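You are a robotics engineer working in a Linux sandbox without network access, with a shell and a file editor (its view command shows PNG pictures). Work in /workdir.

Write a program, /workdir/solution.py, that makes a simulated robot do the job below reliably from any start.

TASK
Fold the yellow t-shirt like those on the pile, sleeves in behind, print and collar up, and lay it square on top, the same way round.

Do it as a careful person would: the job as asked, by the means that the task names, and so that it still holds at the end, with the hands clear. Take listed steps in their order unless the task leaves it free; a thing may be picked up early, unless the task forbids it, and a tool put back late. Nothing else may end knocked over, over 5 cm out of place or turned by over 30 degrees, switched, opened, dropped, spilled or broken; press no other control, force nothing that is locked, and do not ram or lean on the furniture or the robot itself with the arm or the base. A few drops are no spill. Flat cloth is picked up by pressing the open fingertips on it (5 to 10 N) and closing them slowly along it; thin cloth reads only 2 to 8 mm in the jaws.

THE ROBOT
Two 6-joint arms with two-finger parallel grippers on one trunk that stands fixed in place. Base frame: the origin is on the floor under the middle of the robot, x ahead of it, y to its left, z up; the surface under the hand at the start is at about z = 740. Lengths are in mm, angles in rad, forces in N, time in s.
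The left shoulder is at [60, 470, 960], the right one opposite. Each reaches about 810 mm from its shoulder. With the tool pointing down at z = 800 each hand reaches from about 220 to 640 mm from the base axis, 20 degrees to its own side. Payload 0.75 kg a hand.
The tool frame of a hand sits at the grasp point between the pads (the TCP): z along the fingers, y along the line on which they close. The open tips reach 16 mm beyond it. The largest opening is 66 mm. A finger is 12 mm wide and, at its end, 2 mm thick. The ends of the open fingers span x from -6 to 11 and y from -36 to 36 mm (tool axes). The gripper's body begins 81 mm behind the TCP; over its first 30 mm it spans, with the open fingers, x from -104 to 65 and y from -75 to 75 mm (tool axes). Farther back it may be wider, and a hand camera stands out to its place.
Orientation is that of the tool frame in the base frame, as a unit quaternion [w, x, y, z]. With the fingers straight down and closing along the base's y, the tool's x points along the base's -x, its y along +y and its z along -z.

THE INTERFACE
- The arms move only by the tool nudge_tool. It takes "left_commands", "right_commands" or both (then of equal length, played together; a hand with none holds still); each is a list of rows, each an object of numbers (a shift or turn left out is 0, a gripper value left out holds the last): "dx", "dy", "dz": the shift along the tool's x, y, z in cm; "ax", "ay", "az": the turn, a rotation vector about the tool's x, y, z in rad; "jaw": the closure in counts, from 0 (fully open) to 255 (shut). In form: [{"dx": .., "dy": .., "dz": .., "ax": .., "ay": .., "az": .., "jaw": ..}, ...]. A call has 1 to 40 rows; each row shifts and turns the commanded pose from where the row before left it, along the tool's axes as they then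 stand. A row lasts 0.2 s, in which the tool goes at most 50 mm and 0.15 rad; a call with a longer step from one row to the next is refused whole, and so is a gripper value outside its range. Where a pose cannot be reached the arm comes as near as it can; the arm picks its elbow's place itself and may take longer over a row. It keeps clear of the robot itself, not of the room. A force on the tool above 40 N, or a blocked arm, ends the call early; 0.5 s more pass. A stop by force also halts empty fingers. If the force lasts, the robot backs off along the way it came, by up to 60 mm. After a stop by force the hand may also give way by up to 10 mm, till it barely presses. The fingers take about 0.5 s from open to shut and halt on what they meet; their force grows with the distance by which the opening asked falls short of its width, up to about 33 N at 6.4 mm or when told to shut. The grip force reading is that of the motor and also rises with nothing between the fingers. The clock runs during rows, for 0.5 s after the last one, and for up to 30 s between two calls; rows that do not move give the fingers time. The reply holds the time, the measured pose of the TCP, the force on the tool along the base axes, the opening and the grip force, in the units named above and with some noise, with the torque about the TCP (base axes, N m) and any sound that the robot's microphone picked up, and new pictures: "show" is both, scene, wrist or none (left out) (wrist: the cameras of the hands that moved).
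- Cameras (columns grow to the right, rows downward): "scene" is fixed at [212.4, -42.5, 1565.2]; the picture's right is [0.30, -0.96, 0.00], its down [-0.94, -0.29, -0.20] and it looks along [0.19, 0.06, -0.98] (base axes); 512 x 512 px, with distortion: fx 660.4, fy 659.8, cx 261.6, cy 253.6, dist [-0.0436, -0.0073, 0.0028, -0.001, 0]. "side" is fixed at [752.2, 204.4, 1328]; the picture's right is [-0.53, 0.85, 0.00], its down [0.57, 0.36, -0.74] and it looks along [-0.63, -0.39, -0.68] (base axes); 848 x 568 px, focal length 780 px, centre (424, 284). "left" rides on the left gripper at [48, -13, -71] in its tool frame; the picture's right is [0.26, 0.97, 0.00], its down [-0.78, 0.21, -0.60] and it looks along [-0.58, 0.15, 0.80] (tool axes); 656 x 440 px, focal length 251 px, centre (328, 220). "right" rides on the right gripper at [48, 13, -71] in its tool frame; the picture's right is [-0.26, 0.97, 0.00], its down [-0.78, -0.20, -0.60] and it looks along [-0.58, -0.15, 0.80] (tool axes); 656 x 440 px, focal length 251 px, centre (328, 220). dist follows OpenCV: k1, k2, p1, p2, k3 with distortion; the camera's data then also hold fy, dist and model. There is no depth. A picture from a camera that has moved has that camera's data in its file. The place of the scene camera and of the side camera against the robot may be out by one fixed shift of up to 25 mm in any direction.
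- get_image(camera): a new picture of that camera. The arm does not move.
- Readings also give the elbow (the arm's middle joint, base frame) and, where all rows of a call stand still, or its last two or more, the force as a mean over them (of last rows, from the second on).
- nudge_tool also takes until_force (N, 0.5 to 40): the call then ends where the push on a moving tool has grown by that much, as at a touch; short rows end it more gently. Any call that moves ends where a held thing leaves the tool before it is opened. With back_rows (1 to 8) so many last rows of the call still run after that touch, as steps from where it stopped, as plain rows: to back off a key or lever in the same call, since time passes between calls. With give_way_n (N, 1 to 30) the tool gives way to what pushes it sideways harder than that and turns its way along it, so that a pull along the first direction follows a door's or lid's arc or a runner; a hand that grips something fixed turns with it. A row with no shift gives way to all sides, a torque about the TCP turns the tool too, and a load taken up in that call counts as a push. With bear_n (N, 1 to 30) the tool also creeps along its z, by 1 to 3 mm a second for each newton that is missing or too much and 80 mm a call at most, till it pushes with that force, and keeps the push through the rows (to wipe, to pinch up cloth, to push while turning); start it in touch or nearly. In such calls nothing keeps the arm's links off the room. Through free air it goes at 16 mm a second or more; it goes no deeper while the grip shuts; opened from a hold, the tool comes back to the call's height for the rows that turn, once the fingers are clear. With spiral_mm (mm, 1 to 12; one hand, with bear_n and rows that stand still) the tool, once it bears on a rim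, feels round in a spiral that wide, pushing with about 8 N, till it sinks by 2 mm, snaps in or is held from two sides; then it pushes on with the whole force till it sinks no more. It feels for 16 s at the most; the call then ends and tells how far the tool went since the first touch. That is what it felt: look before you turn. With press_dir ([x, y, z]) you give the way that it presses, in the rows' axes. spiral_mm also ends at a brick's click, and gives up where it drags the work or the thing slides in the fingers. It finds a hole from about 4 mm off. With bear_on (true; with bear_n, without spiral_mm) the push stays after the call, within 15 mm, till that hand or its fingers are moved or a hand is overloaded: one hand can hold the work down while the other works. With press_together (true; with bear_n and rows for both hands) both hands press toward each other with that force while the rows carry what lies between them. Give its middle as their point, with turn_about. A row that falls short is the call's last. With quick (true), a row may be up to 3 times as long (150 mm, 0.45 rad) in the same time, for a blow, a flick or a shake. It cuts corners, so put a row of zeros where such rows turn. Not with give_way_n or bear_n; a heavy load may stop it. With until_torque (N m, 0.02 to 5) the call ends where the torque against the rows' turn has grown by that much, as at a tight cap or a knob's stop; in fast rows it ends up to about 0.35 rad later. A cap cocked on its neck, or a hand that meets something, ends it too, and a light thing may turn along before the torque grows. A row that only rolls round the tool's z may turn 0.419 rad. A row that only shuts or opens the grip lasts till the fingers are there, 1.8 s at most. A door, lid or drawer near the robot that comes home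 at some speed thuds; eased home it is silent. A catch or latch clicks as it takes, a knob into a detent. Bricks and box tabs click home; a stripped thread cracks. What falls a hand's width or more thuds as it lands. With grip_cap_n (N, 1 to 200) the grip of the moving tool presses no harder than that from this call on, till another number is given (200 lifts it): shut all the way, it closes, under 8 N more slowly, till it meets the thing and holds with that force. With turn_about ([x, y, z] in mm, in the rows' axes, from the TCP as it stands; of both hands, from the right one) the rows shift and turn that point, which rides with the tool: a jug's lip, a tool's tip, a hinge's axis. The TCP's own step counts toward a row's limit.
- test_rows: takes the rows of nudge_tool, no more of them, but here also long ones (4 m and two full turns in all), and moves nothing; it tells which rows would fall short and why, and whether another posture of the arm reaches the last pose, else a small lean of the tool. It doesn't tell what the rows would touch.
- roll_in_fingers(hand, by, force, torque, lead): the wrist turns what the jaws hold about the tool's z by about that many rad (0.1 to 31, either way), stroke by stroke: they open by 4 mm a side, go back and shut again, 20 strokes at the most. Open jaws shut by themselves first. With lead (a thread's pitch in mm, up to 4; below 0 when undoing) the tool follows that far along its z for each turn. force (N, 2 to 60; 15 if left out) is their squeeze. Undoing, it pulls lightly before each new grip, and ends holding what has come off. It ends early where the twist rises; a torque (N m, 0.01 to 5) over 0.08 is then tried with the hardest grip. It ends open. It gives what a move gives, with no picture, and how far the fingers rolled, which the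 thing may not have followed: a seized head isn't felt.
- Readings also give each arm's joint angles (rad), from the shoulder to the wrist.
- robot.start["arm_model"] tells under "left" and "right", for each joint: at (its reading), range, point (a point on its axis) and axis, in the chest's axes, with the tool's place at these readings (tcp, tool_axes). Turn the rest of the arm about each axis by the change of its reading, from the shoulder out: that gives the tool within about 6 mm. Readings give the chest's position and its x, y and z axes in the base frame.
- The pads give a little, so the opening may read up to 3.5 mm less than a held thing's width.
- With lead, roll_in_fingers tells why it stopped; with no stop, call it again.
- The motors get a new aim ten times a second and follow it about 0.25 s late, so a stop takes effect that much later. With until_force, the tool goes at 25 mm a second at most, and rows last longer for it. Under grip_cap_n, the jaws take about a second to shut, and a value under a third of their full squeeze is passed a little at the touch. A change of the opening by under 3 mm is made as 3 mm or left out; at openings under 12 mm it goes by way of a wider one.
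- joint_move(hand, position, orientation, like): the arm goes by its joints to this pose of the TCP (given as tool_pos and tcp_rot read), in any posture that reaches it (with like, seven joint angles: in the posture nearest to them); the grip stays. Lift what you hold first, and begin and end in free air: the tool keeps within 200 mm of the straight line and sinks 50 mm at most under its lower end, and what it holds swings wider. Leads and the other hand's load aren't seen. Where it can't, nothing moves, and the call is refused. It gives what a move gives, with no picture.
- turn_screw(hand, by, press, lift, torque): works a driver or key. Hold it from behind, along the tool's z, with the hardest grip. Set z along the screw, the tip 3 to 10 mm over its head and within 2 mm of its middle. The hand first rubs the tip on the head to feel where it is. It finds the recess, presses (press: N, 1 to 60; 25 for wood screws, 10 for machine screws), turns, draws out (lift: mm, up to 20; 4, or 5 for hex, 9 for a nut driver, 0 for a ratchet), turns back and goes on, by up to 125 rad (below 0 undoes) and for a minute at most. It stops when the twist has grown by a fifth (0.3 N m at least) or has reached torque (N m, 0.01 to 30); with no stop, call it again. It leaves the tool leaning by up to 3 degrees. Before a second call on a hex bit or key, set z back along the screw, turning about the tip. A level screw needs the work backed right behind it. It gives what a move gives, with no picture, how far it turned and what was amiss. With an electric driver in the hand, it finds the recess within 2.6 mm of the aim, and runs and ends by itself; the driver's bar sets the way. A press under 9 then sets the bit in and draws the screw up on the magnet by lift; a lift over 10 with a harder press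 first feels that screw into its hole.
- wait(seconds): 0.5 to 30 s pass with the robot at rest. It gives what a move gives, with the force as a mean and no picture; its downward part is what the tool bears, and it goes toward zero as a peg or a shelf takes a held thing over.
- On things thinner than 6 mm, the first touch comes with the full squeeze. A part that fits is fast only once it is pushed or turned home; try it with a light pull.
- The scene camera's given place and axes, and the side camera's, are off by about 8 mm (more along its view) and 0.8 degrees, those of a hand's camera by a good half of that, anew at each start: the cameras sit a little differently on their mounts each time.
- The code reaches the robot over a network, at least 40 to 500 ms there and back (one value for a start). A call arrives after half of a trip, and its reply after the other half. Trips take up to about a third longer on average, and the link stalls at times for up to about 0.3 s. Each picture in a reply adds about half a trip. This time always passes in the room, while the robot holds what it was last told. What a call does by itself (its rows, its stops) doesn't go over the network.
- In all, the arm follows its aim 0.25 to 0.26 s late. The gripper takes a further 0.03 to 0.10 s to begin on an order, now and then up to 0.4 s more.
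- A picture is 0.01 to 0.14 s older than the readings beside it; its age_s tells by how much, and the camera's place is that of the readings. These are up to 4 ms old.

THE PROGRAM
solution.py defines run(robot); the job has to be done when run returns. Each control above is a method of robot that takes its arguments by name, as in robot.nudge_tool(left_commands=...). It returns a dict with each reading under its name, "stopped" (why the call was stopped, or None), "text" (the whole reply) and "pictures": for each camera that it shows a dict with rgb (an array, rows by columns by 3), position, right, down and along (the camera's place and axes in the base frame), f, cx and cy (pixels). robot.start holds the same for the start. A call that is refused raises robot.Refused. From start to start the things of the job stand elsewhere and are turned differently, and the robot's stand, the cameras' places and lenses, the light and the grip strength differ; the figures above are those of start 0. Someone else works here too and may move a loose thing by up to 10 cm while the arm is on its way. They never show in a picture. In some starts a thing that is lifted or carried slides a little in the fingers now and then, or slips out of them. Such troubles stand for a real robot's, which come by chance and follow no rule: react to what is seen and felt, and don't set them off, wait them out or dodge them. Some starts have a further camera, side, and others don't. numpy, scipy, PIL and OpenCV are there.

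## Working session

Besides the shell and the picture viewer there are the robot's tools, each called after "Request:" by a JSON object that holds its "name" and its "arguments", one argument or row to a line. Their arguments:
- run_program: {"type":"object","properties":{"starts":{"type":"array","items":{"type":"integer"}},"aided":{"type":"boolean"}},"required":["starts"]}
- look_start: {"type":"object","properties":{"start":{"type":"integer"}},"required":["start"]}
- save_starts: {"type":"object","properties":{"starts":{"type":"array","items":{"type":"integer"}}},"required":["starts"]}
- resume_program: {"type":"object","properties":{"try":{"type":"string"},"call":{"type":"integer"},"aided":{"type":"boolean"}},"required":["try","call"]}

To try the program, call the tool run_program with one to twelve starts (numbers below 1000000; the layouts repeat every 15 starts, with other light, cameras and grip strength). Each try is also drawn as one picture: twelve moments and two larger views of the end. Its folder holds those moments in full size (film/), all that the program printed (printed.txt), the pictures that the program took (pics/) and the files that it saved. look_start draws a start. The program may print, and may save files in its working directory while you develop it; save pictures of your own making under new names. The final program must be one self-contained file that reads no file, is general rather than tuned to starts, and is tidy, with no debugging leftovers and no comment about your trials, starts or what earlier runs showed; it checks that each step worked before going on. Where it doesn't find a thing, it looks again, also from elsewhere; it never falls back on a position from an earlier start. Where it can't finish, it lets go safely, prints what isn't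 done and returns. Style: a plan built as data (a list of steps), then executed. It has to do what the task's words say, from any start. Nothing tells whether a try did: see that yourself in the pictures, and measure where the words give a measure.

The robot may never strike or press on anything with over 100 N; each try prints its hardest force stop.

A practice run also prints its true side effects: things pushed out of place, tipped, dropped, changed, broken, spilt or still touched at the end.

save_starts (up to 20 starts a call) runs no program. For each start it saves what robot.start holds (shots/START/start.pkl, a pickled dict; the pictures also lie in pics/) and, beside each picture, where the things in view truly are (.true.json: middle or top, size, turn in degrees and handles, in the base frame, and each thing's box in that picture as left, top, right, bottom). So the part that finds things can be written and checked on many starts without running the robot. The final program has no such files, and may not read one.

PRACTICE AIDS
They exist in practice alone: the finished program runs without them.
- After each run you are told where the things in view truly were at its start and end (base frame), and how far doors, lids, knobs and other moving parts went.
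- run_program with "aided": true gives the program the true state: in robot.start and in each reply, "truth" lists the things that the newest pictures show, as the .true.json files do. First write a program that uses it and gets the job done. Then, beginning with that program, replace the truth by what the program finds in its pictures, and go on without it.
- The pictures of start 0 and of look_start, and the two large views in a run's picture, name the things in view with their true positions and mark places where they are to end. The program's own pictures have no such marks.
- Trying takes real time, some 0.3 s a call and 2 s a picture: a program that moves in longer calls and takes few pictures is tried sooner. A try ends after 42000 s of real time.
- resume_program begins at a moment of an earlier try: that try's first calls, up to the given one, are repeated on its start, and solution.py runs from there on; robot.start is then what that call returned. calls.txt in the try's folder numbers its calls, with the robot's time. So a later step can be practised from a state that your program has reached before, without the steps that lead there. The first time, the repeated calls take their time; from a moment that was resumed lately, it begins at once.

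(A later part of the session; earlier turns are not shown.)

Request:
{"name": "run_program", "arguments": {
  "starts": [3,4,5,6,7,8,9,10,11,12,13,14],
  "aided": true
}}

```text
start 3: the program ran to its end; ended at 408 s after 290 calls; force stops 0; side effects: none; picture: runs/016_start3/film.png
truly, at the start (base frame, mm): yellow t-shirt middle [462.0, 154.0, 742.0], its own corners (two of the hem, then the upper outer ends) [[279.0, -65.0, 742.0], [196.0, 257.0, 742.0], [510.0, 426.0, 743.0], [636.0, -62.0, 743.0]], the middle of its top edge [658.0, 204.0, 742.0], 100% lying open; folded yellow t-shirt middle [412.0, -341.0, 792.0], turned -100.0 degrees; folded yellow t-shirt middle [421.0, -351.0, 771.0], turned -99.0 degrees; folded yellow t-shirt middle [416.0, -345.0, 750.0], turned -101.0 degrees
truly, at the end (base frame, mm): yellow t-shirt middle [398.0, -319.0, 822.0], its own corners (two of the hem, then the upper outer ends) [[501.0, -329.0, 809.0], [432.0, -321.0, 811.0], [450.0, -266.0, 803.0], [405.0, -351.0, 839.0]], the middle of its top edge [486.0, -356.0, 819.0], 22% lying open; folded yellow t-shirt middle [413.0, -336.0, 792.0], turned -102.0 degrees; folded yellow t-shirt middle [422.0, -349.0, 771.0], turned -100.0 degrees; folded yellow t-shirt middle [416.0, -345.0, 750.0], turned -101.0 degrees
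The shirt lies on the pile, print up, with no edge more than 6 mm off.

start 4: the program ran to its end; ended at 486 s after 297 calls; force stops 0; side effects: none; picture: runs/016_start4/film.png
truly, at the start (base frame, mm): yellow t-shirt middle [470.0, 106.0, 742.0], its own corners (two of the hem, then the upper outer ends) [[233.0, -53.0, 742.0], [244.0, 280.0, 742.0], [593.0, 354.0, 743.0], [576.0, -150.0, 743.0]], the middle of its top edge [673.0, 99.0, 742.0], 100% lying open; folded yellow t-shirt middle [351.0, -304.0, 792.0], turned -88.0 degrees; folded yellow t-shirt middle [364.0, -303.0, 771.0], turned -87.0 degrees; folded yellow t-shirt middle [357.0, -300.0, 750.0], turned -89.0 degrees
truly, at the end (base frame, mm): yellow t-shirt middle [317.0, -303.0, 817.0], its own corners (two of the hem, then the upper outer ends) [[413.0, -280.0, 816.0], [416.0, -330.0, 811.0], [335.0, -251.0, 819.0], [336.0, -344.0, 813.0]], the middle of its top edge [420.0, -292.0, 805.0], 25% lying open; folded yellow t-shirt middle [351.0, -304.0, 792.0], turned -88.0 degrees; folded yellow t-shirt middle [364.0, -303.0, 771.0], turned -87.0 degrees; folded yellow t-shirt middle [357.0, -300.0, 750.0], turned -89.0 degrees
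The shirt lies on the pile, print up, with no edge more than 21 mm off.

start 5: the program ran to its end; ended at 484 s after 302 calls; force stops 0; side effects: none; picture: runs/016_start5/film.png
truly, at the start (base frame, mm): yellow t-shirt middle [414.0, -38.0, 742.0], its own corners (two of the hem, then the upper outer ends) [[180.0, -201.0, 742.0], [185.0, 132.0, 742.0], [533.0, 212.0, 743.0], [525.0, -292.0, 743.0]], the middle of its top edge [617.0, -42.0, 742.0], 100% lying open; folded yellow t-shirt middle [323.0, -476.0, 792.0], turned -89.0 degrees; folded yellow t-shirt middle [336.0, -476.0, 771.0], turned -88.0 degrees; folded yellow t-shirt middle [328.0, -472.0, 750.0], turned -90.0 degrees
truly, at the end (base frame, mm): yellow t-shirt middle [313.0, -471.0, 818.0], its own corners (two of the hem, then the upper outer ends) [[402.0, -466.0, 810.0], [402.0, -490.0, 823.0], [323.0, -430.0, 822.0], [334.0, -502.0, 812.0]], the middle of its top edge [406.0, -472.0, 804.0], 26% lying open; folded yellow t-shirt middle [323.0, -476.0, 792.0], turned -89.0 degrees; folded yellow t-shirt middle [336.0, -476.0, 771.0], turned -88.0 degrees; folded yellow t-shirt middle [328.0, -472.0, 750.0], turned -90.0 degrees
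The shirt lies on the pile, print up, with no edge more than 5 mm off.

start 6: the program ran to its end; ended at 414 s after 300 calls; force stops 0; side effects: none; picture: runs/016_start6/film.png
truly, at the start (base frame, mm): yellow t-shirt middle [427.0, -68.0, 742.0], its own corners (two of the hem, then the upper outer ends) [[196.0, -235.0, 742.0], [195.0, 98.0, 742.0], [542.0, 184.0, 743.0], [542.0, -320.0, 743.0]], the middle of its top edge [630.0, -68.0, 742.0], 100% lying open; folded yellow t-shirt middle [437.0, -528.0, 792.0], turned -115.0 degrees; folded yellow t-shirt middle [443.0, -531.0, 771.0], turned -114.0 degrees; folded yellow t-shirt middle [440.0, -522.0, 750.0], turned -117.0 degrees
truly, at the end (base frame, mm): yellow t-shirt middle [415.0, -520.0, 818.0], its own corners (two of the hem, then the upper outer ends) [[527.0, -511.0, 805.0], [477.0, -604.0, 808.0], [454.0, -508.0, 823.0], [409.0, -567.0, 819.0]], the middle of its top edge [514.0, -568.0, 804.0], 27% lying open; folded yellow t-shirt middle [437.0, -528.0, 792.0], turned -115.0 degrees; folded yellow t-shirt middle [443.0, -531.0, 771.0], turned -114.0 degrees; folded yellow t-shirt middle [440.0, -522.0, 750.0], turned -117.0 degrees
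The shirt lies on the pile, print up, with no edge more than 15 mm off.

start 7: the program ran to its end; ended at 455 s after 301 calls; force stops 0; side effects: none; picture: runs/016_start7/film.png
truly, at the start (base frame, mm): yellow t-shirt middle [436.0, 70.0, 742.0], its own corners (two of the hem, then the upper outer ends) [[205.0, -97.0, 742.0], [204.0, 236.0, 742.0], [550.0, 323.0, 743.0], [552.0, -182.0, 743.0]], the middle of its top edge [639.0, 70.0, 742.0], 100% lying open; folded yellow t-shirt middle [334.0, -373.0, 792.0], turned -111.0 degrees; folded yellow t-shirt middle [342.0, -379.0, 771.0], turned -110.0 degrees; folded yellow t-shirt middle [337.0, -370.0, 750.0], turned -113.0 degrees
truly, at the end (base frame, mm): yellow t-shirt middle [314.0, -364.0, 818.0], its own corners (two of the hem, then the upper outer ends) [[411.0, -372.0, 808.0], [383.0, -429.0, 821.0], [348.0, -340.0, 824.0], [322.0, -407.0, 827.0]], the middle of its top edge [416.0, -406.0, 804.0], 26% lying open; folded yellow t-shirt middle [334.0, -373.0, 792.0], turned -111.0 degrees; folded yellow t-shirt middle [342.0, -379.0, 771.0], turned -110.0 degrees; folded yellow t-shirt middle [337.0, -370.0, 750.0], turned -113.0 degrees
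The shirt lies on the pile, print up, with no edge more than 7 mm off.

start 8: the program ran to its end; ended at 458 s after 303 calls; force stops 0; side effects: none; picture: runs/016_start8/film.png
truly, at the start (base frame, mm): yellow t-shirt middle [439.0, 106.0, 742.0], its own corners (two of the hem, then the upper outer ends) [[205.0, -57.0, 742.0], [211.0, 276.0, 742.0], [559.0, 356.0, 743.0], [549.0, -149.0, 743.0]], the middle of its top edge [642.0, 102.0, 742.0], 100% lying open; folded yellow t-shirt middle [465.0, -332.0, 792.0], turned -69.0 degrees; folded yellow t-shirt middle [476.0, -333.0, 771.0], turned -68.0 degrees; folded yellow t-shirt middle [469.0, -328.0, 750.0], turned -70.0 degrees
truly, at the end (base frame, mm): yellow t-shirt middle [442.0, -346.0, 817.0], its own corners (two of the hem, then the upper outer ends) [[525.0, -239.0, 811.0], [559.0, -366.0, 806.0], [444.0, -298.0, 829.0], [474.0, -377.0, 809.0]], the middle of its top edge [539.0, -291.0, 804.0], 28% lying open; folded yellow t-shirt middle [465.0, -332.0, 792.0], turned -69.0 degrees; folded yellow t-shirt middle [476.0, -333.0, 771.0], turned -68.0 degrees; folded yellow t-shirt middle [469.0, -328.0, 750.0], turned -70.0 degrees
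The shirt lies on the pile, print up, with no edge more than 14 mm off.

start 9: the program ran to its end; ended at 393 s after 296 calls; force stops 0; side effects: none; picture: runs/016_start9/film.png
truly, at the start (base frame, mm): yellow t-shirt middle [429.0, 23.0, 742.0], its own corners (two of the hem, then the upper outer ends) [[181.0, -117.0, 742.0], [217.0, 214.0, 742.0], [569.0, 261.0, 742.0], [515.0, -240.0, 743.0]], the middle of its top edge [631.0, 1.0, 742.0], 100% lying open; folded yellow t-shirt middle [339.0, -400.0, 792.0], turned -69.0 degrees; folded yellow t-shirt middle [350.0, -401.0, 771.0], turned -68.0 degrees; folded yellow t-shirt middle [342.0, -396.0, 750.0], turned -70.0 degrees
truly, at the end (base frame, mm): yellow t-shirt middle [320.0, -392.0, 820.0], its own corners (two of the hem, then the upper outer ends) [[410.0, -347.0, 818.0], [428.0, -394.0, 806.0], [330.0, -391.0, 827.0], [350.0, -412.0, 830.0]], the middle of its top edge [412.0, -361.0, 817.0], 25% lying open; folded yellow t-shirt middle [339.0, -400.0, 792.0], turned -69.0 degrees; folded yellow t-shirt middle [350.0, -401.0, 771.0], turned -68.0 degrees; folded yellow t-shirt middle [342.0, -396.0, 750.0], turned -70.0 degrees
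The shirt lies on the pile, print up, with no edge more than 16 mm off.

start 10: the program ran to its end; ended at 517 s after 295 calls; force stops 0; side effects: none; picture: runs/016_start10/film.png
truly, at the start (base frame, mm): yellow t-shirt middle [447.0, 139.0, 742.0], its own corners (two of the hem, then the upper outer ends) [[228.0, -43.0, 742.0], [204.0, 289.0, 742.0], [544.0, 399.0, 743.0], [580.0, -104.0, 743.0]], the middle of its top edge [649.0, 154.0, 742.0], 100% lying open; folded yellow t-shirt middle [399.0, -294.0, 792.0], turned -95.0 degrees; folded yellow t-shirt middle [409.0, -300.0, 771.0], turned -94.0 degrees; folded yellow t-shirt middle [403.0, -296.0, 750.0], turned -96.0 degrees
truly, at the end (base frame, mm): yellow t-shirt middle [378.0, -276.0, 822.0], its own corners (two of the hem, then the upper outer ends) [[459.0, -277.0, 810.0], [393.0, -283.0, 804.0], [374.0, -350.0, 833.0], [398.0, -304.0, 845.0]], the middle of its top edge [475.0, -300.0, 805.0], 22% lying open; folded yellow t-shirt middle [399.0, -294.0, 792.0], turned -95.0 degrees; folded yellow t-shirt middle [409.0, -300.0, 771.0], turned -94.0 degrees; folded yellow t-shirt middle [403.0, -296.0, 750.0], turned -96.0 degrees
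The shirt lies on the pile, print up, with no edge more than 23 mm off.

start 11: the program ran to its end; ended at 489 s after 323 calls; force stops 0; side effects: none; picture: runs/016_start11/film.png
truly, at the start (base frame, mm): yellow t-shirt middle [459.0, 93.0, 742.0], its own corners (two of the hem, then the upper outer ends) [[229.0, -75.0, 742.0], [227.0, 258.0, 742.0], [572.0, 346.0, 743.0], [576.0, -159.0, 743.0]], the middle of its top edge [662.0, 94.0, 742.0], 100% lying open; folded yellow t-shirt middle [421.0, -396.0, 792.0], turned -105.0 degrees; folded yellow t-shirt middle [430.0, -405.0, 771.0], turned -103.0 degrees; folded yellow t-shirt middle [425.0, -396.0, 750.0], turned -106.0 degrees
truly, at the end (base frame, mm): yellow t-shirt middle [411.0, -392.0, 820.0], its own corners (two of the hem, then the upper outer ends) [[527.0, -372.0, 818.0], [467.0, -475.0, 820.0], [446.0, -373.0, 838.0], [420.0, -431.0, 825.0]], the middle of its top edge [510.0, -418.0, 811.0], 25% lying open; folded yellow t-shirt middle [421.0, -396.0, 792.0], turned -105.0 degrees; folded yellow t-shirt middle [430.0, -405.0, 771.0], turned -103.0 degrees; folded yellow t-shirt middle [425.0, -396.0, 750.0], turned -106.0 degrees
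Broke off the step 'fold the hem up to the collar': the fingers do not come to rest on the cloth.
The shirt lies on the pile, print up, with no edge more than 23 mm off.

start 12: the program ran to its end; ended at 586 s after 334 calls; force stops 0; side effects: none; picture: runs/016_start12/film.png
truly, at the start (base frame, mm): yellow t-shirt middle [437.0, 91.0, 742.0], its own corners (two of the hem, then the upper outer ends) [[192.0, -55.0, 742.0], [222.0, 277.0, 742.0], [574.0, 331.0, 743.0], [525.0, -169.0, 742.0]], the middle of its top edge [639.0, 72.0, 742.0], 100% lying open; folded yellow t-shirt middle [352.0, -350.0, 792.0], turned -84.0 degrees; folded yellow t-shirt middle [365.0, -345.0, 771.0], turned -83.0 degrees; folded yellow t-shirt middle [358.0, -342.0, 750.0], turned -86.0 degrees
truly, at the end (base frame, mm): yellow t-shirt middle [334.0, -355.0, 818.0], its own corners (two of the hem, then the upper outer ends) [[430.0, -240.0, 804.0], [421.0, -387.0, 817.0], [357.0, -328.0, 833.0], [351.0, -390.0, 817.0]], the middle of its top edge [432.0, -332.0, 804.0], 27% lying open; folded yellow t-shirt middle [352.0, -350.0, 792.0], turned -84.0 degrees; folded yellow t-shirt middle [365.0, -345.0, 771.0], turned -83.0 degrees; folded yellow t-shirt middle [358.0, -342.0, 750.0], turned -86.0 degrees
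!! ['fold_side', 'grab', 'pinch'] stopped in row 2 (left hand): the held thing left the tool; the commanded pose is now the 
Broke off the step 'fold the far side and sleeve in': the cloth slipped out of the fingers.
The shirt lies on the pile, print up, with no edge more than 16 mm off.

start 13: the program ran to its end; ended at 488 s after 375 calls; force stops 0; side effects: none; picture: runs/016_start13/film.png
truly, at the start (base frame, mm): yellow t-shirt middle [431.0, 71.0, 742.0], its own corners (two of the hem, then the upper outer ends) [[184.0, -71.0, 742.0], [217.0, 260.0, 742.0], [571.0, 311.0, 743.0], [520.0, -191.0, 743.0]], the middle of its top edge [633.0, 51.0, 742.0], 100% lying open; folded yellow t-shirt middle [359.0, -326.0, 792.0], turned -75.0 degrees; folded yellow t-shirt middle [371.0, -323.0, 771.0], turned -74.0 degrees; folded yellow t-shirt middle [364.0, -318.0, 750.0], turned -77.0 degrees
truly, at the end (base frame, mm): yellow t-shirt middle [338.0, -329.0, 819.0], its own corners (two of the hem, then the upper outer ends) [[430.0, -261.0, 811.0], [426.0, -340.0, 824.0], [362.0, -368.0, 832.0], [364.0, -368.0, 817.0]], the middle of its top edge [439.0, -303.0, 805.0], 24% lying open; folded yellow t-shirt middle [359.0, -326.0, 792.0], turned -75.0 degrees; folded yellow t-shirt middle [371.0, -323.0, 771.0], turned -74.0 degrees; folded yellow t-shirt middle [364.0, -318.0, 750.0], turned -77.0 degrees
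Broke off the step 'fold the near side and sleeve in': the cloth slipped out of the fingers.
Broke off the step 'fold the near side and sleeve in': the fingers do not get hold of the cloth.
The shirt lies on the pile, print up, with no edge more than 13 mm off.

start 14: the program ran to its end; ended at 377 s after 294 calls; force stops 0; side effects: none; picture: runs/016_start14/film.png
truly, at the start (base frame, mm): yellow t-shirt middle [462.0, 153.0, 742.0], its own corners (two of the hem, then the upper outer ends) [[276.0, -63.0, 742.0], [198.0, 261.0, 742.0], [515.0, 426.0, 743.0], [633.0, -65.0, 743.0]], the middle of its top edge [659.0, 201.0, 742.0], 100% lying open; folded yellow t-shirt middle [462.0, -299.0, 792.0], turned -97.0 degrees; folded yellow t-shirt middle [471.0, -307.0, 771.0], turned -96.0 degrees; folded yellow t-shirt middle [466.0, -303.0, 750.0], turned -99.0 degrees
truly, at the end (base frame, mm): yellow t-shirt middle [429.0, -304.0, 819.0], its own corners (two of the hem, then the upper outer ends) [[499.0, -300.0, 829.0], [493.0, -351.0, 824.0], [453.0, -276.0, 833.0], [449.0, -349.0, 813.0]], the middle of its top edge [537.0, -328.0, 810.0], 26% lying open; folded yellow t-shirt middle [461.0, -299.0, 792.0], turned -97.0 degrees; folded yellow t-shirt middle [471.0, -307.0, 771.0], turned -96.0 degrees; folded yellow t-shirt middle [466.0, -303.0, 750.0], turned -99.0 degrees
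The shirt lies on the pile, print up, with no edge more than 21 mm off.
```

```bash
cd /workdir && ls && ls runs | tail -20 && wc -l src/*.py && cat mk.sh && cat dev/v16.py
```

```text
dev
mk.sh
pics
runs
shots
solution.py
src
src_v1
start0
tmp
014_start2
014_start3
014_start4
014_start5
014_start6
014_start8
014_start9
015_start4
016_start10
016_start11
016_start12
016_start13
016_start14
016_start3
016_start4
016_start5
016_start6
016_start7
016_start8
016_start9
  248 src/a_geometry.py
  243 src/b_vision.py
  254 src/c_body.py
  399 src/d_job.py
 1144 total
#!/bin/sh
cd /workdir
if [ $# -eq 0 ]; then cat src/a_geometry.py src/b_vision.py src/c_body.py src/d_job.py > solution.py
else cat src/a_geometry.py src/b_vision.py src/c_body.py src/d_job.py dev/harness.py dev/over.py "$@" > solution.py; fi
VARIANTS={7:{},12:dict(slip=('foldB','right',6)),13:dict(slip=('foldA','left',7)),4:dict(beyond=0),5:dict(beyond=0),6:dict(beyond=30,push=8),8:dict(beyond=30,push=8),3:dict(side=1),9:dict(side=1),10:dict(side=1,scoop=10),11:dict(beyond=0,d=10,sag=22),14:dict(beyond=10,d=10,sag=22)}
def setup(v):
    global laying_course
    def laying_course(hanging,room):
        beyond=min(v.get('beyond',20),room); d=v.get('d',25); push=v.get('push',4)
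        slope=np.linspace((hanging+d-6,hanging-18),(10-beyond,20),13); slope[:,1]-=v.get('sag',0)*np.sin(np.linspace(0,np.pi,13)); slope[:,1]=np.maximum(slope[:,1],20)
        return [(hanging+d,hanging+25),(hanging+d,hanging+5),*slope,(5-beyond,17),(-beyond,15),(-beyond/2,14),(0,14),(push,13),(push,13)]
    if v.get('side'): PLAN[-1]=PLAN[-1]._replace(act=lay_side)
def lay_side(self):
    body,arm=self.body,self.body.arms['right']; self.observe(self.seen_as_it_was); self.make_room(); P=self.box; u=102
    self.grab({'right':Grip(P.frame.world((u,-P.width/2)),P.frame.yaw+90,6,OPEN,10,0,scoop=V.get('scoop',22))},CLOTH+6.5,at_corner=False)
    a=body.actual('right'); bite=P.frame.local(a)[1]+P.width/2; L=P.width-bite; log('bite',bite); box,top,_=self.pile; F=Frame(a,P.frame.yaw)
    eased=lambda p:arm.eased(p,(p[3],p[3]+180))
    lift=[eased(pose(F.world((0,s)),a[2]+z,a[3],k*unit(F.yaw+90))) for s,z,k in [(0,10,10),(3,30,8),(10,60,5),(18,100,0),(15,140,0),(0,180,0),(-40,top+L+35-a[2],0)]]
    body.carry({'right':lift[:4]},step=18); body.carry({'right':lift[4:]},step=20); snap(body,'Fup','side')
    yaw=a[3]+wrap(box.frame.yaw-P.frame.yaw); path=[eased(pose(box.frame.world((u+(box.length-P.length)/2,P.width/2-bite-s)),top+4+h,yaw)) for s,h in laying_course(L,10)]
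    body.carry({'right':path[:1]*2},step=18); snap(body,'Fover','side'); body.carry({'right':path[1:]},piece=4,step=25); body.let_go({'right':32*unit(box.frame.yaw+90)})
```

```bash
cd /workdir && cat src/a_geometry.py src/b_vision.py
```

```text
"""Fold the t-shirt that lies print down on the table and lay it on the pile.

Lengths are in mm and angles in degrees, in the robot's base frame. A hand's pose is the
array [x, y, z, yaw, tx, ty]: the point between the fingertips, the turn about the vertical
(the jaws close across it), and the way and angle by which the fingers point off the vertical.
"""
from collections import Counter, namedtuple

import cv2
import numpy as np
from scipy.optimize import least_squares
from scipy.spatial.transform import Rotation

HANDS = ("left", "right")
SIDE = {"left": 1, "right": -1}
UP = np.array([0.0, 0.0, 1.0])

TABLE = 740.0
CLOTH = TABLE + 2.5                 # top of the flat shirt
BEAM_FACE, BEAM_TOP = 175.0, 833.0  # the beam that carries the arms
TIP = 16.0                          # the fingertips beyond the TCP
WRIST = 216.0                       # the wrist's centre behind the fingertips
REACH = 575.0                       # the wrist's centre from the shoulder, at the most
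NEAREST = 174.0                     # an upright hand from its shoulder's axis, at the least
OPEN = 66.0
HULL = np.array([(x, y, z) for x in (-104, 65) for y in (-75, 75) for z in (-97, -130)]
                + [(x, y, -55) for x in (-20, 20) for y in (-70, 70)], float)


class Trouble(Exception):
    """A step cannot be brought to its end."""


# ---------------------------------------------------------------- geometry

def unit(angle):
    return np.array([np.cos(np.radians(angle)), np.sin(np.radians(angle))])


def heading(vector):
    return np.degrees(np.arctan2(vector[1], vector[0]))


def wrap(angle, period=360):
    return (angle + period / 2) % period - period / 2


def turn(vector):
    """Rotation matrix of a rotation vector in degrees."""
    return Rotation.from_rotvec(np.radians(vector)).as_matrix()


def pose(xy, z, yaw, tilt=(0, 0)):
    return np.array([xy[0], xy[1], z, yaw, tilt[0], tilt[1]], float)


def shifted(hand_pose, xy=(0, 0), z=0, tilt=(0, 0)):
    return hand_pose + pose(xy, z, 0, tilt)


def axes_of(hand_pose):
    _, _, _, yaw, tx, ty = hand_pose
    return turn([ty, -tx, 0]) @ turn([0, 0, yaw]) @ np.diag([-1.0, 1.0, -1.0])


def mirrored(half):
    """A whole outline from its left half, which ends on the middle line."""
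    return np.array(half + [(u, -v) for u, v in half[-2::-1]], float)


def middle_of(polygon):
    return np.array([polygon[:, 0].max() / 2, 0])


def signed_distance(points, polygon):
    edges = np.roll(polygon, -1, 0) - polygon
    offsets = points[:, None] - polygon
    along = np.clip((offsets * edges).sum(-1) / (edges ** 2).sum(-1), 0, 1)
    gaps = ((offsets - along[..., None] * edges) ** 2).sum(-1)
    k, i = gaps.argmin(1), np.arange(len(points))
    side = edges[k, 0] * offsets[i, k, 1] - edges[k, 1] * offsets[i, k, 0]
    return np.sqrt(gaps[i, k]) * np.where(side < 0, -1, 1)


def softened(errors, scale):
    """Residuals that stop growing beyond scale, so that stray points count little."""
    return errors / np.sqrt(scale ** 2 + errors ** 2)


def fitted_line(x, y):
    """Slope and offset of the line through the points, the farthest fifth left out."""
    line = np.polyfit(x, y, 1)
    for _ in range(3):
        gaps = np.abs(np.polyval(line, x) - y)
        kept = gaps <= np.percentile(gaps, 80)
        line = np.polyfit(x[kept], y[kept], 1)
    return line


class Frame:
    """Place and turn of a garment: u runs toward its collar, v to the left of that."""

    def __init__(self, origin, yaw):
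        self.origin, self.yaw = np.array(origin[:2], float), float(yaw)
        self.axes = np.array([unit(yaw), unit(yaw + 90)])

    @staticmethod
    def placing(uv, xy, yaw):
        return Frame(np.asarray(xy) - Frame((0, 0), yaw).world(uv), yaw)

    def world(self, uv):
        return self.origin + np.asarray(uv, float) @ self.axes

    def local(self, xy):
        return (np.asarray(xy)[..., :2] - self.origin) @ self.axes.T

    def moved(self, pivot, change):
        return Frame.placing(pivot, self.world(pivot) + change[:2], self.yaw + change[2])


class Box(namedtuple("Box", "frame length width flare")):
    """A folded garment, from the middle of the end opposite its collar. It is wider by flare at
    the collar than at that end."""

    def polygon(self):
        near, far = (self.width - self.flare) / 2, (self.width + self.flare) / 2
        return mirrored([(0, near), (self.length - 22, far), (self.length, 53), (self.length - 14, 0)])

    def middle(self):
        return self.frame.world((self.length / 2, 0))


# The flat t-shirt, from the middle of its hem.
HEM_CORNER, ARMPIT, CUFF_LOW, CUFF_HIGH = np.array([(0, 166.5), (264.5, 167), (249, 204), (342.5, 263.5)])
SHIRT = mirrored([HEM_CORNER, ARMPIT, CUFF_LOW, CUFF_HIGH, (378.5, 207.5), (406, 157.5),
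                  (443.5, 67.5), (455.5, 53.5), (443, 28), (440, 0)])
MIDDLE = middle_of(SHIRT)
STRIP = Box(None, 448, 185, 0)   # about its size with the sides folded in
PACKET = Box(None, 222, 184, 0)  # and when it is all folded


# ---------------------------------------------------------------- arms

class Arm:
    """One arm's kinematics, with the offsets by which its joints differ from their readings."""

    JOINTS = [0, 1, 3, 4, 5, 6]

    def __init__(self, name, start):
        model, chest = start["arm_model"][name], np.array(start["chest position"])
        self.name = name
        self.points = np.array(model["point"])[self.JOINTS] + chest
        self.axes = np.array(model["axis"])[self.JOINTS]
        self.axes /= np.linalg.norm(self.axes, axis=1)[:, None]
        self.zero = np.array(model["at"])[self.JOINTS]
        self.tcp = np.array(model["tcp"]) + chest
        self.tool = Rotation.from_matrix(np.array(model["tool_axes"]).T).as_matrix()
        self.shoulder = self.points[1]
        self.offsets = np.zeros(6)
        self.read(start)
        self.command = self.joints

    def read(self, reply):
        self.joints = np.array(reply[self.name + "_joint angles"])[self.JOINTS]
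        self.opening = reply[self.name + "_opening"]
        self.push = reply[self.name + "_wrist_force"][2]

    def forward(self, joints):
        """The TCP, the tool's axes, and a point on each joint's axis with that axis."""
        rotation, shift, points, axes = np.eye(3), np.zeros(3), [], []
        steps = Rotation.from_rotvec(self.axes * (joints - self.zero)[:, None]).as_matrix()
        for point, axis, step in zip(self.points, self.axes, steps):
            points.append(rotation @ point + shift)
            axes.append(rotation @ axis)
            rotation = rotation @ step
            shift = points[-1] - rotation @ point
        return rotation @ self.tcp + shift, rotation @ self.tool, np.array(points), np.array(axes)

    def joints_for(self, hand_pose, near):
        """The joint readings, close to near, at which the hand truly has this pose."""
        wanted = axes_of(hand_pose)
        target, joints = hand_pose[:3] - TIP * wanted[:, 2], near + self.offsets
        for _ in range(20):
            tcp, tool, points, axes = self.forward(joints)
            error = np.r_[target - tcp, 300 * Rotation.from_matrix(wanted @ tool.T).as_rotvec()]
            if np.abs(error).max() < 0.02:
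                break
            jacobian = np.c_[np.cross(axes, tcp - points), 300 * axes].T
            joints = joints + np.linalg.solve(jacobian.T @ jacobian + 100 * np.eye(6), jacobian.T @ error)
        return joints - self.offsets

    def pose_at(self, joints):
        tcp, tool = self.forward(joints + self.offsets)[:2]
        tip, fingers = tcp + TIP * tool[:, 2], tool[:, 2]
        tilt = np.degrees(np.arccos(np.clip(-fingers[2], -1, 1))) * unit(heading(fingers))
        yaw = heading(turn([-tilt[1], tilt[0], 0]) @ -tool[:, 0])
        return pose(tip, tip[2], self.yaw_near(tip, yaw, 360), tilt)

    def actual(self):
        return self.pose_at(self.joints)

    def aim(self):
        return self.pose_at(self.command)

    def sink_aim(self, z):
        """Note that the aim has crept along the fingers to this height."""
        aim = self.aim()
        fingers = axes_of(aim)[:, 2]
        aim[:3] += fingers * (z - aim[2]) / fingers[2]
        self.command = self.joints_for(aim, self.command)

    def outward(self, xy):
        return heading(xy[:2] - self.shoulder[:2])

    def yaw_near(self, xy, yaw, period=180):
        """The equivalent yaw that rolls the wrist least."""
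        return self.outward(xy) + wrap(yaw - self.outward(xy), period)

    def shortfall(self, hand_pose):
        """By how much the pose is out of reach or too near the beam."""
        tool = axes_of(hand_pose)
        hull = hand_pose[:3] + HULL @ tool.T
        beam = np.minimum(BEAM_FACE + 18 - hull[:, 0], BEAM_TOP + 18 - hull[:, 2]).max()
        return max(np.linalg.norm(hand_pose[:3] - WRIST * tool[:, 2] - self.shoulder) - REACH, beam, 0)

    def eased(self, hand_pose, ways=None):
        """The pose, tilted as little as need be along one of the ways to be within reach and clear."""
        if not self.shortfall(hand_pose):
            return hand_pose
        options = [(angle, shifted(hand_pose, tilt=angle * unit(way)))
                   for angle in range(0, 47, 2) for way in ways or (self.outward(hand_pose), 180)]
        return min(options, key=lambda option: 0.6 * option[0] + self.shortfall(option[1]))[1]

    def eased_path(self, path, ways=None):
        """The same for a path, with the added tilt spread over its rows."""
        added = [self.eased(hand_pose, ways) - hand_pose for hand_pose in path]
        around = [slice(max(k - 2, 0), k + 3) for k in range(len(path))]
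        widened = [max(added[rows], key=np.linalg.norm) for rows in around]
        return [hand_pose + np.mean(widened[rows], 0) for hand_pose, rows in zip(path, around)]

    def balls(self):
        """Spheres (centre, radius) that cover the arm as it stands."""
        tcp, tool, points, _ = self.forward(self.joints + self.offsets)
        chain = [points[1], points[2], points[4], tcp - 110 * tool[:, 2]]
        links = [(a + (b - a) * t, 65) for a, b in zip(chain, chain[1:]) for t in np.linspace(0, 1, 6)]
        return links + [(tcp + tool @ (-20, 0, -105), 120), (tcp + tool @ (0, 0, -30), 65)]


# ---------------------------------------------------------------- seeing

# What the open fingers hide from the left hand's camera, in focal lengths from its centre.
FINGERS = [np.array([(-1.4, -0.40), (-0.22, -0.40), (-0.21, -0.12), (-0.72, 0.9), (-1.4, 0.9)]),
           np.array([(0.23, -0.08), (0.29, -0.21), (0.45, -0.21), (1.4, 0.22), (1.4, 0.9), (0.40, 0.9)])]

Patch = namedtuple("Patch", "middle area")
Pile = namedtuple("Pile", "box top patch")  # the top shirt's outline, its height and its print


def cloth_masks(rgb):
    """Where a picture shows yellow cloth, and where it shows the purple print."""
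    red, green, blue = cv2.split(cv2.GaussianBlur(rgb.astype(np.float32), (0, 0), 0.8))
    strength = np.minimum(red, 1.25 * green) - blue
    hue = (strength > np.maximum(0.3 * red, 30)) & (green > 0.58 * red) & (green < 1.2 * red)
    window = np.ones((7, 7), np.uint8)
    inside = cv2.erode(hue.astype(np.uint8), window) > 0
    yellow = inside | (hue & (strength > 0.5 * cv2.dilate(strength, window)))
    purple = (blue - green > np.maximum(0.3 * blue, 30)) & (red > green)
    return yellow.astype(np.uint8), purple.astype(np.uint8)


def borders(mask, unknown):
    """Points (column, row) on the outer borders of a mask, away from where it is unknown."""
    barred = cv2.dilate(unknown.astype(np.uint8), np.ones((7, 7), np.uint8),
                        borderType=cv2.BORDER_CONSTANT, borderValue=1)
    found = [np.zeros((0, 2))]
    for contour in cv2.findContours(mask.astype(np.uint8), cv2.RETR_EXTERNAL, cv2.CHAIN_APPROX_NONE)[0]:
        ring = contour[:, 0]
        if len(ring) > 60:
            along = np.roll(ring, -3, 0) - np.roll(ring, 3, 0)
            out = np.c_[-along[:, 1], along[:, 0]] / (np.linalg.norm(along, axis=1)[:, None] + 1e-9)
            smooth = sum(np.roll(ring, k, 0) for k in range(-2, 3)) / 5 + 0.5 * out
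            found.append(smooth[barred[ring[:, 1], ring[:, 0]] == 0])
    return np.vstack(found)


class View:
    """A picture, with its camera's place put right by the arm's offsets and the mount's."""

    def __init__(self, name, picture, arms, mount):
        self.name, self.mount, self.rgb = name, mount, picture["rgb"]
        self.arm = arms.get(name)
        self.joints = self.arm.joints if self.arm else None
        self.position = np.array(picture["position"], float)
        self.axes = np.array([picture["right"], picture["down"], picture["along"]], float).T
        self.focal = np.array([picture["f"], picture.get("fy", picture["f"])], float)
        self.centre = np.array([picture["cx"], picture["cy"]], float)
        self.lens = np.array(picture.get("dist", np.zeros(5)), float)
        self.yellow, self.purple = cloth_masks(self.rgb)
        self.hidden = np.zeros(self.yellow.shape, np.uint8)
        if self.arm:
            for finger in FINGERS:
                corners = finger * (SIDE[name], 1) * self.focal + self.centre
                cv2.fillPoly(self.hidden, [corners.astype(np.int32)], 1)
        for other in arms.values():
            if other is not self.arm:
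                self.hide(other.balls())

    def hide(self, balls):
        position, axes = self.placed()
        for centre, radius in balls:
            x, y, depth = (centre - position) @ axes
            if depth > radius and np.hypot(x, y) < 2 * depth:
                column, row = (np.array([x, y]) / depth * self.focal + self.centre).astype(int)
                size = self.focal[0] * radius * np.linalg.norm([x, y, depth]) / depth ** 2
                cv2.circle(self.hidden, (int(column), int(row)), int(size), 1, -1)

    def placed(self):
        position, axes = self.position, self.axes
        if self.arm:
            read_tcp, read_tool = self.arm.forward(self.joints)[:2]
            tcp, tool = self.arm.forward(self.joints + self.arm.offsets)[:2]
            position, axes = tcp + tool @ read_tool.T @ (position - read_tcp), tool @ read_tool.T @ axes
        return position + axes @ self.mount[:3], axes @ turn(self.mount[3:])

    def pixels(self, points):
        position, axes = self.placed()
        local = (points - position) @ axes
        x, y = np.moveaxis(local[..., :2] / np.maximum(local[..., 2:], 1), -1, 0)
        k1, k2, p1, p2, k3 = self.lens
        square = np.minimum(x * x + y * y, 1)
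        gain = 1 + square * (k1 + square * (k2 + square * k3))
        bent = np.stack([x * gain + 2 * p1 * x * y + p2 * (square + 2 * x * x),
                         y * gain + 2 * p2 * x * y + p1 * (square + 2 * y * y)], -1)
        return np.where(local[..., 2:] > 1, np.clip(bent * self.focal + self.centre, -9, 9999), -9)

    def rays(self, pixels):
        flat = ((pixels - self.centre) / self.focal).reshape(-1, 1, 2)
        return np.c_[cv2.undistortPoints(flat, np.eye(3), self.lens)[:, 0], np.ones(len(pixels))]

    def ground(self, rays, z):
        position, axes = self.placed()
        ways = rays @ axes.T
        return position[:2] + ways[:, :2] * ((z - position[2]) / np.minimum(ways[:, 2], -0.05))[:, None]

    def behind_beam(self, xy, z):
        position = self.placed()[0]
        share = (BEAM_TOP - z) / max(position[2] - z, 1)
        return xy[..., 0] + (position[0] - xy[..., 0]) * min(share, 1) < BEAM_FACE + 8


class Map:
    """What several views show on a level plane around a place, steep views counting most."""

    def __init__(self, views, centre, radius, z=CLOTH, step=2.0, share=0.5, flattest=0.35):
        self.centre, self.radius, self.step = np.asarray(centre[:2]), radius, step
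        self.corner = self.centre - radius
        ticks = np.arange(0, 2 * radius, step)
        self.xy = self.corner + np.stack(np.meshgrid(ticks, ticks), -1)
        points = np.dstack([self.xy, np.full(self.xy.shape[:2], z)])
        sums = np.zeros(self.xy.shape[:2] + (3,))
        for view in views:
            layers = np.dstack([view.yellow | view.purple, view.purple, 1 - view.hidden]).astype(np.float32)
            seen = cv2.remap(layers, view.pixels(points).astype(np.float32), None, cv2.INTER_LINEAR)
            sight = view.placed()[0] - points
            steep = sight[..., 2] / np.linalg.norm(sight, axis=-1)
            usable = (seen[..., 2] > 0.99) & (steep > flattest) & ~view.behind_beam(self.xy, z)
            sums += seen * (usable * steep ** 8)[..., None]
        self.known = sums[..., 2] > 0
        self.cloth = sums[..., 0] > share * sums[..., 2]
        self.purple = sums[..., 1] / np.maximum(sums[..., 2], 1e-9)

    def edge(self):
        return self.corner + self.step * borders(self.cloth, ~self.known)

    def differs(self, views):
        """Whether newer views show cloth where the table was bare, or the other way round."""
        newer = Map(views, self.centre, self.radius, step=self.step, flattest=0.7)
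        changed = (newer.cloth != self.cloth) & newer.known & self.known
        return cv2.erode(changed.astype(np.uint8), np.ones((int(30 / self.step),) * 2), borderValue=0).any()

    def search(self, polygon, yaws):
        """The frame in which the polygon, with bare table round it, matches best."""
        pivot = middle_of(polygon)
        votes = np.where(self.cloth, 1.0, -0.6).astype(np.float32) * self.known
        half = int(np.linalg.norm(polygon - pivot, axis=1).max() / self.step) + 10
        best = (-np.inf, None)
        for yaw in yaws:
            shape = np.zeros((2 * half + 1,) * 2, np.float32)
            corners = Frame.placing(pivot, (0, 0), yaw).world(polygon) / self.step + half
            cv2.fillPoly(shape, [np.round(corners).astype(np.int32)], 1)
            kernel = 2 * shape - cv2.dilate(shape, np.ones((2 * int(16 / self.step) + 1,) * 2))
            _, score, _, (column, row) = cv2.minMaxLoc(cv2.filter2D(votes, -1, kernel, borderType=cv2.BORDER_CONSTANT))
            if score > best[0]:
                best = (score, Frame.placing(pivot, self.xy[row, column], yaw))
        return best[1]

    def fit(self, polygon, frame, pivot, where=None):
        """The frame near this one that lays the polygon on the cloth's edge, and how much of the
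        edge then lies on it. where(uv) picks the part of the edge that counts."""
        points, change = self.edge(), np.zeros(3)
        for scale in (12, 5, 2):
            local = frame.moved(pivot, change).local(points)
            used = points[(np.abs(signed_distance(local, polygon)) < 40) & (where(local) if where else True)]
            if len(used) * self.step < 50:
                return frame, 0.0

            def gaps(x):
                return signed_distance(frame.moved(pivot, x).local(used), polygon)

            change = least_squares(lambda x: np.r_[softened(gaps(x), scale), x / (30, 30, 8)], change).x
        return frame.moved(pivot, change), np.mean(np.abs(gaps(change)) < 10)

    def box(self, size, frame):
        """The folded garment of about this size near the frame, or None if it is not seen."""
        points, length, width = self.edge(), size.length, size.width
        for slack in (45, 25):
            u, v = frame.local(points).T
            along, across = (u > 15) & (u < length - 55), np.abs(v) < width / 2 - 15
            parts = [along & (np.abs(v - side * width / 2) < slack) for side in (1, -1)]
            parts += [across & (np.abs(u - end) < slack) for end in (0, length - 10)]
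            if min(map(np.count_nonzero, parts)) * self.step < 40:
                return None
            left, right = (fitted_line(u[part], v[part]) for part in parts[:2])
            near, far = np.median(u[parts[2]]), np.percentile(u[parts[3]], 94)
            middle, spread = (left + right) / 2, left - right
            frame = Frame(frame.world((near, np.polyval(middle, near))), frame.yaw + np.degrees(middle[0]))
            length, width = far - near, np.polyval(spread, (near + far) / 2)
        return Box(frame, length, width, spread[0] * length)

    def print_patch(self):
        """The largest purple patch, or None."""
        count, _, stats, middles = cv2.connectedComponentsWithStats((self.purple > 0.5).astype(np.uint8))
        areas = stats[1:, cv2.CC_STAT_AREA] * self.step ** 2
        if count < 2 or areas.max() < 500:
            return None
        return Patch(self.corner + self.step * middles[1 + areas.argmax()], areas.max())


def pile_in(views, near):
    """The pile whose print is near this place, or None. Its height is that at which the views
    agree about the print, and its collar lies at the end farther from the print."""
    def sharpness(z):
        purple = Map(views, near, 110, z).purple
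        return (purple ** 2).sum() / (purple.sum() + 1)

    top = max(range(765, 865, 3), key=sharpness)
    patch = Map(views, near, 150, top).print_patch()
    if patch is None:
        return None
    found = Map(views, near, 230, top - 8, share=0.85)
    frame = found.search(PACKET.polygon(), range(0, 180, 3))
    if frame.local(patch.middle)[0] > PACKET.length / 2:
        frame = Frame(frame.world((PACKET.length, 0)), frame.yaw + 180)
    box = found.box(PACKET, Frame(frame.origin, wrap(frame.yaw)))
    return box and Pile(box, top, patch)


def calibrate(views, arms, mounts, frame):
    """Fit the joints' offsets, the cameras' mounts and the shirt's frame to its outline in all
    the views. Gives the frame and the share of the outline's points that agree."""
    rays = []
    for view in views:
        pixels = borders(view.yellow, view.hidden)
        rays.append(view.rays(pixels[::len(pixels) // 120 + 1]) if len(pixels) else np.zeros((0, 3)))
    spread = np.r_[40, 40, 5, [1.2, 1.2, 1.2, 3, 2, 2] * 2,
                   np.ravel([[4.5] * 3 + [0.4] * 3 if name in arms else [14] * 3 + [0.7] * 3 for name in mounts])]

    def apply(x):
        for arm, offsets in zip(arms.values(), x[3:15].reshape(2, 6)):
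            arm.offsets = np.radians(offsets)
        for mount, values in zip(mounts.values(), x[15:].reshape(-1, 6)):
            mount[:] = values
        return frame.moved(MIDDLE, x[:3])

    def gaps(x, chosen):
        shirt = apply(x)
        return signed_distance(shirt.local(np.vstack([v.ground(r, CLOTH) for v, r in zip(views, chosen)])), SHIRT)

    x = np.zeros(len(spread))
    for scale in (25, 10, 4, 2):
        shirt, chosen = apply(x), []
        for view, ray in zip(views, rays):
            xy = view.ground(ray, CLOTH)
            near = np.abs(signed_distance(shirt.local(xy), SHIRT)) < 20 + 2 * scale
            chosen.append(ray[near & ~view.behind_beam(xy, CLOTH)])
        x = least_squares(lambda x: np.r_[0.6 * softened(gaps(x, chosen), scale), x / spread], x,
                          x_scale=spread, ftol=1e-3, max_nfev=15).x
    agreeing = np.mean(np.abs(gaps(x, chosen)) < 4)
    return apply(x), agreeing
```

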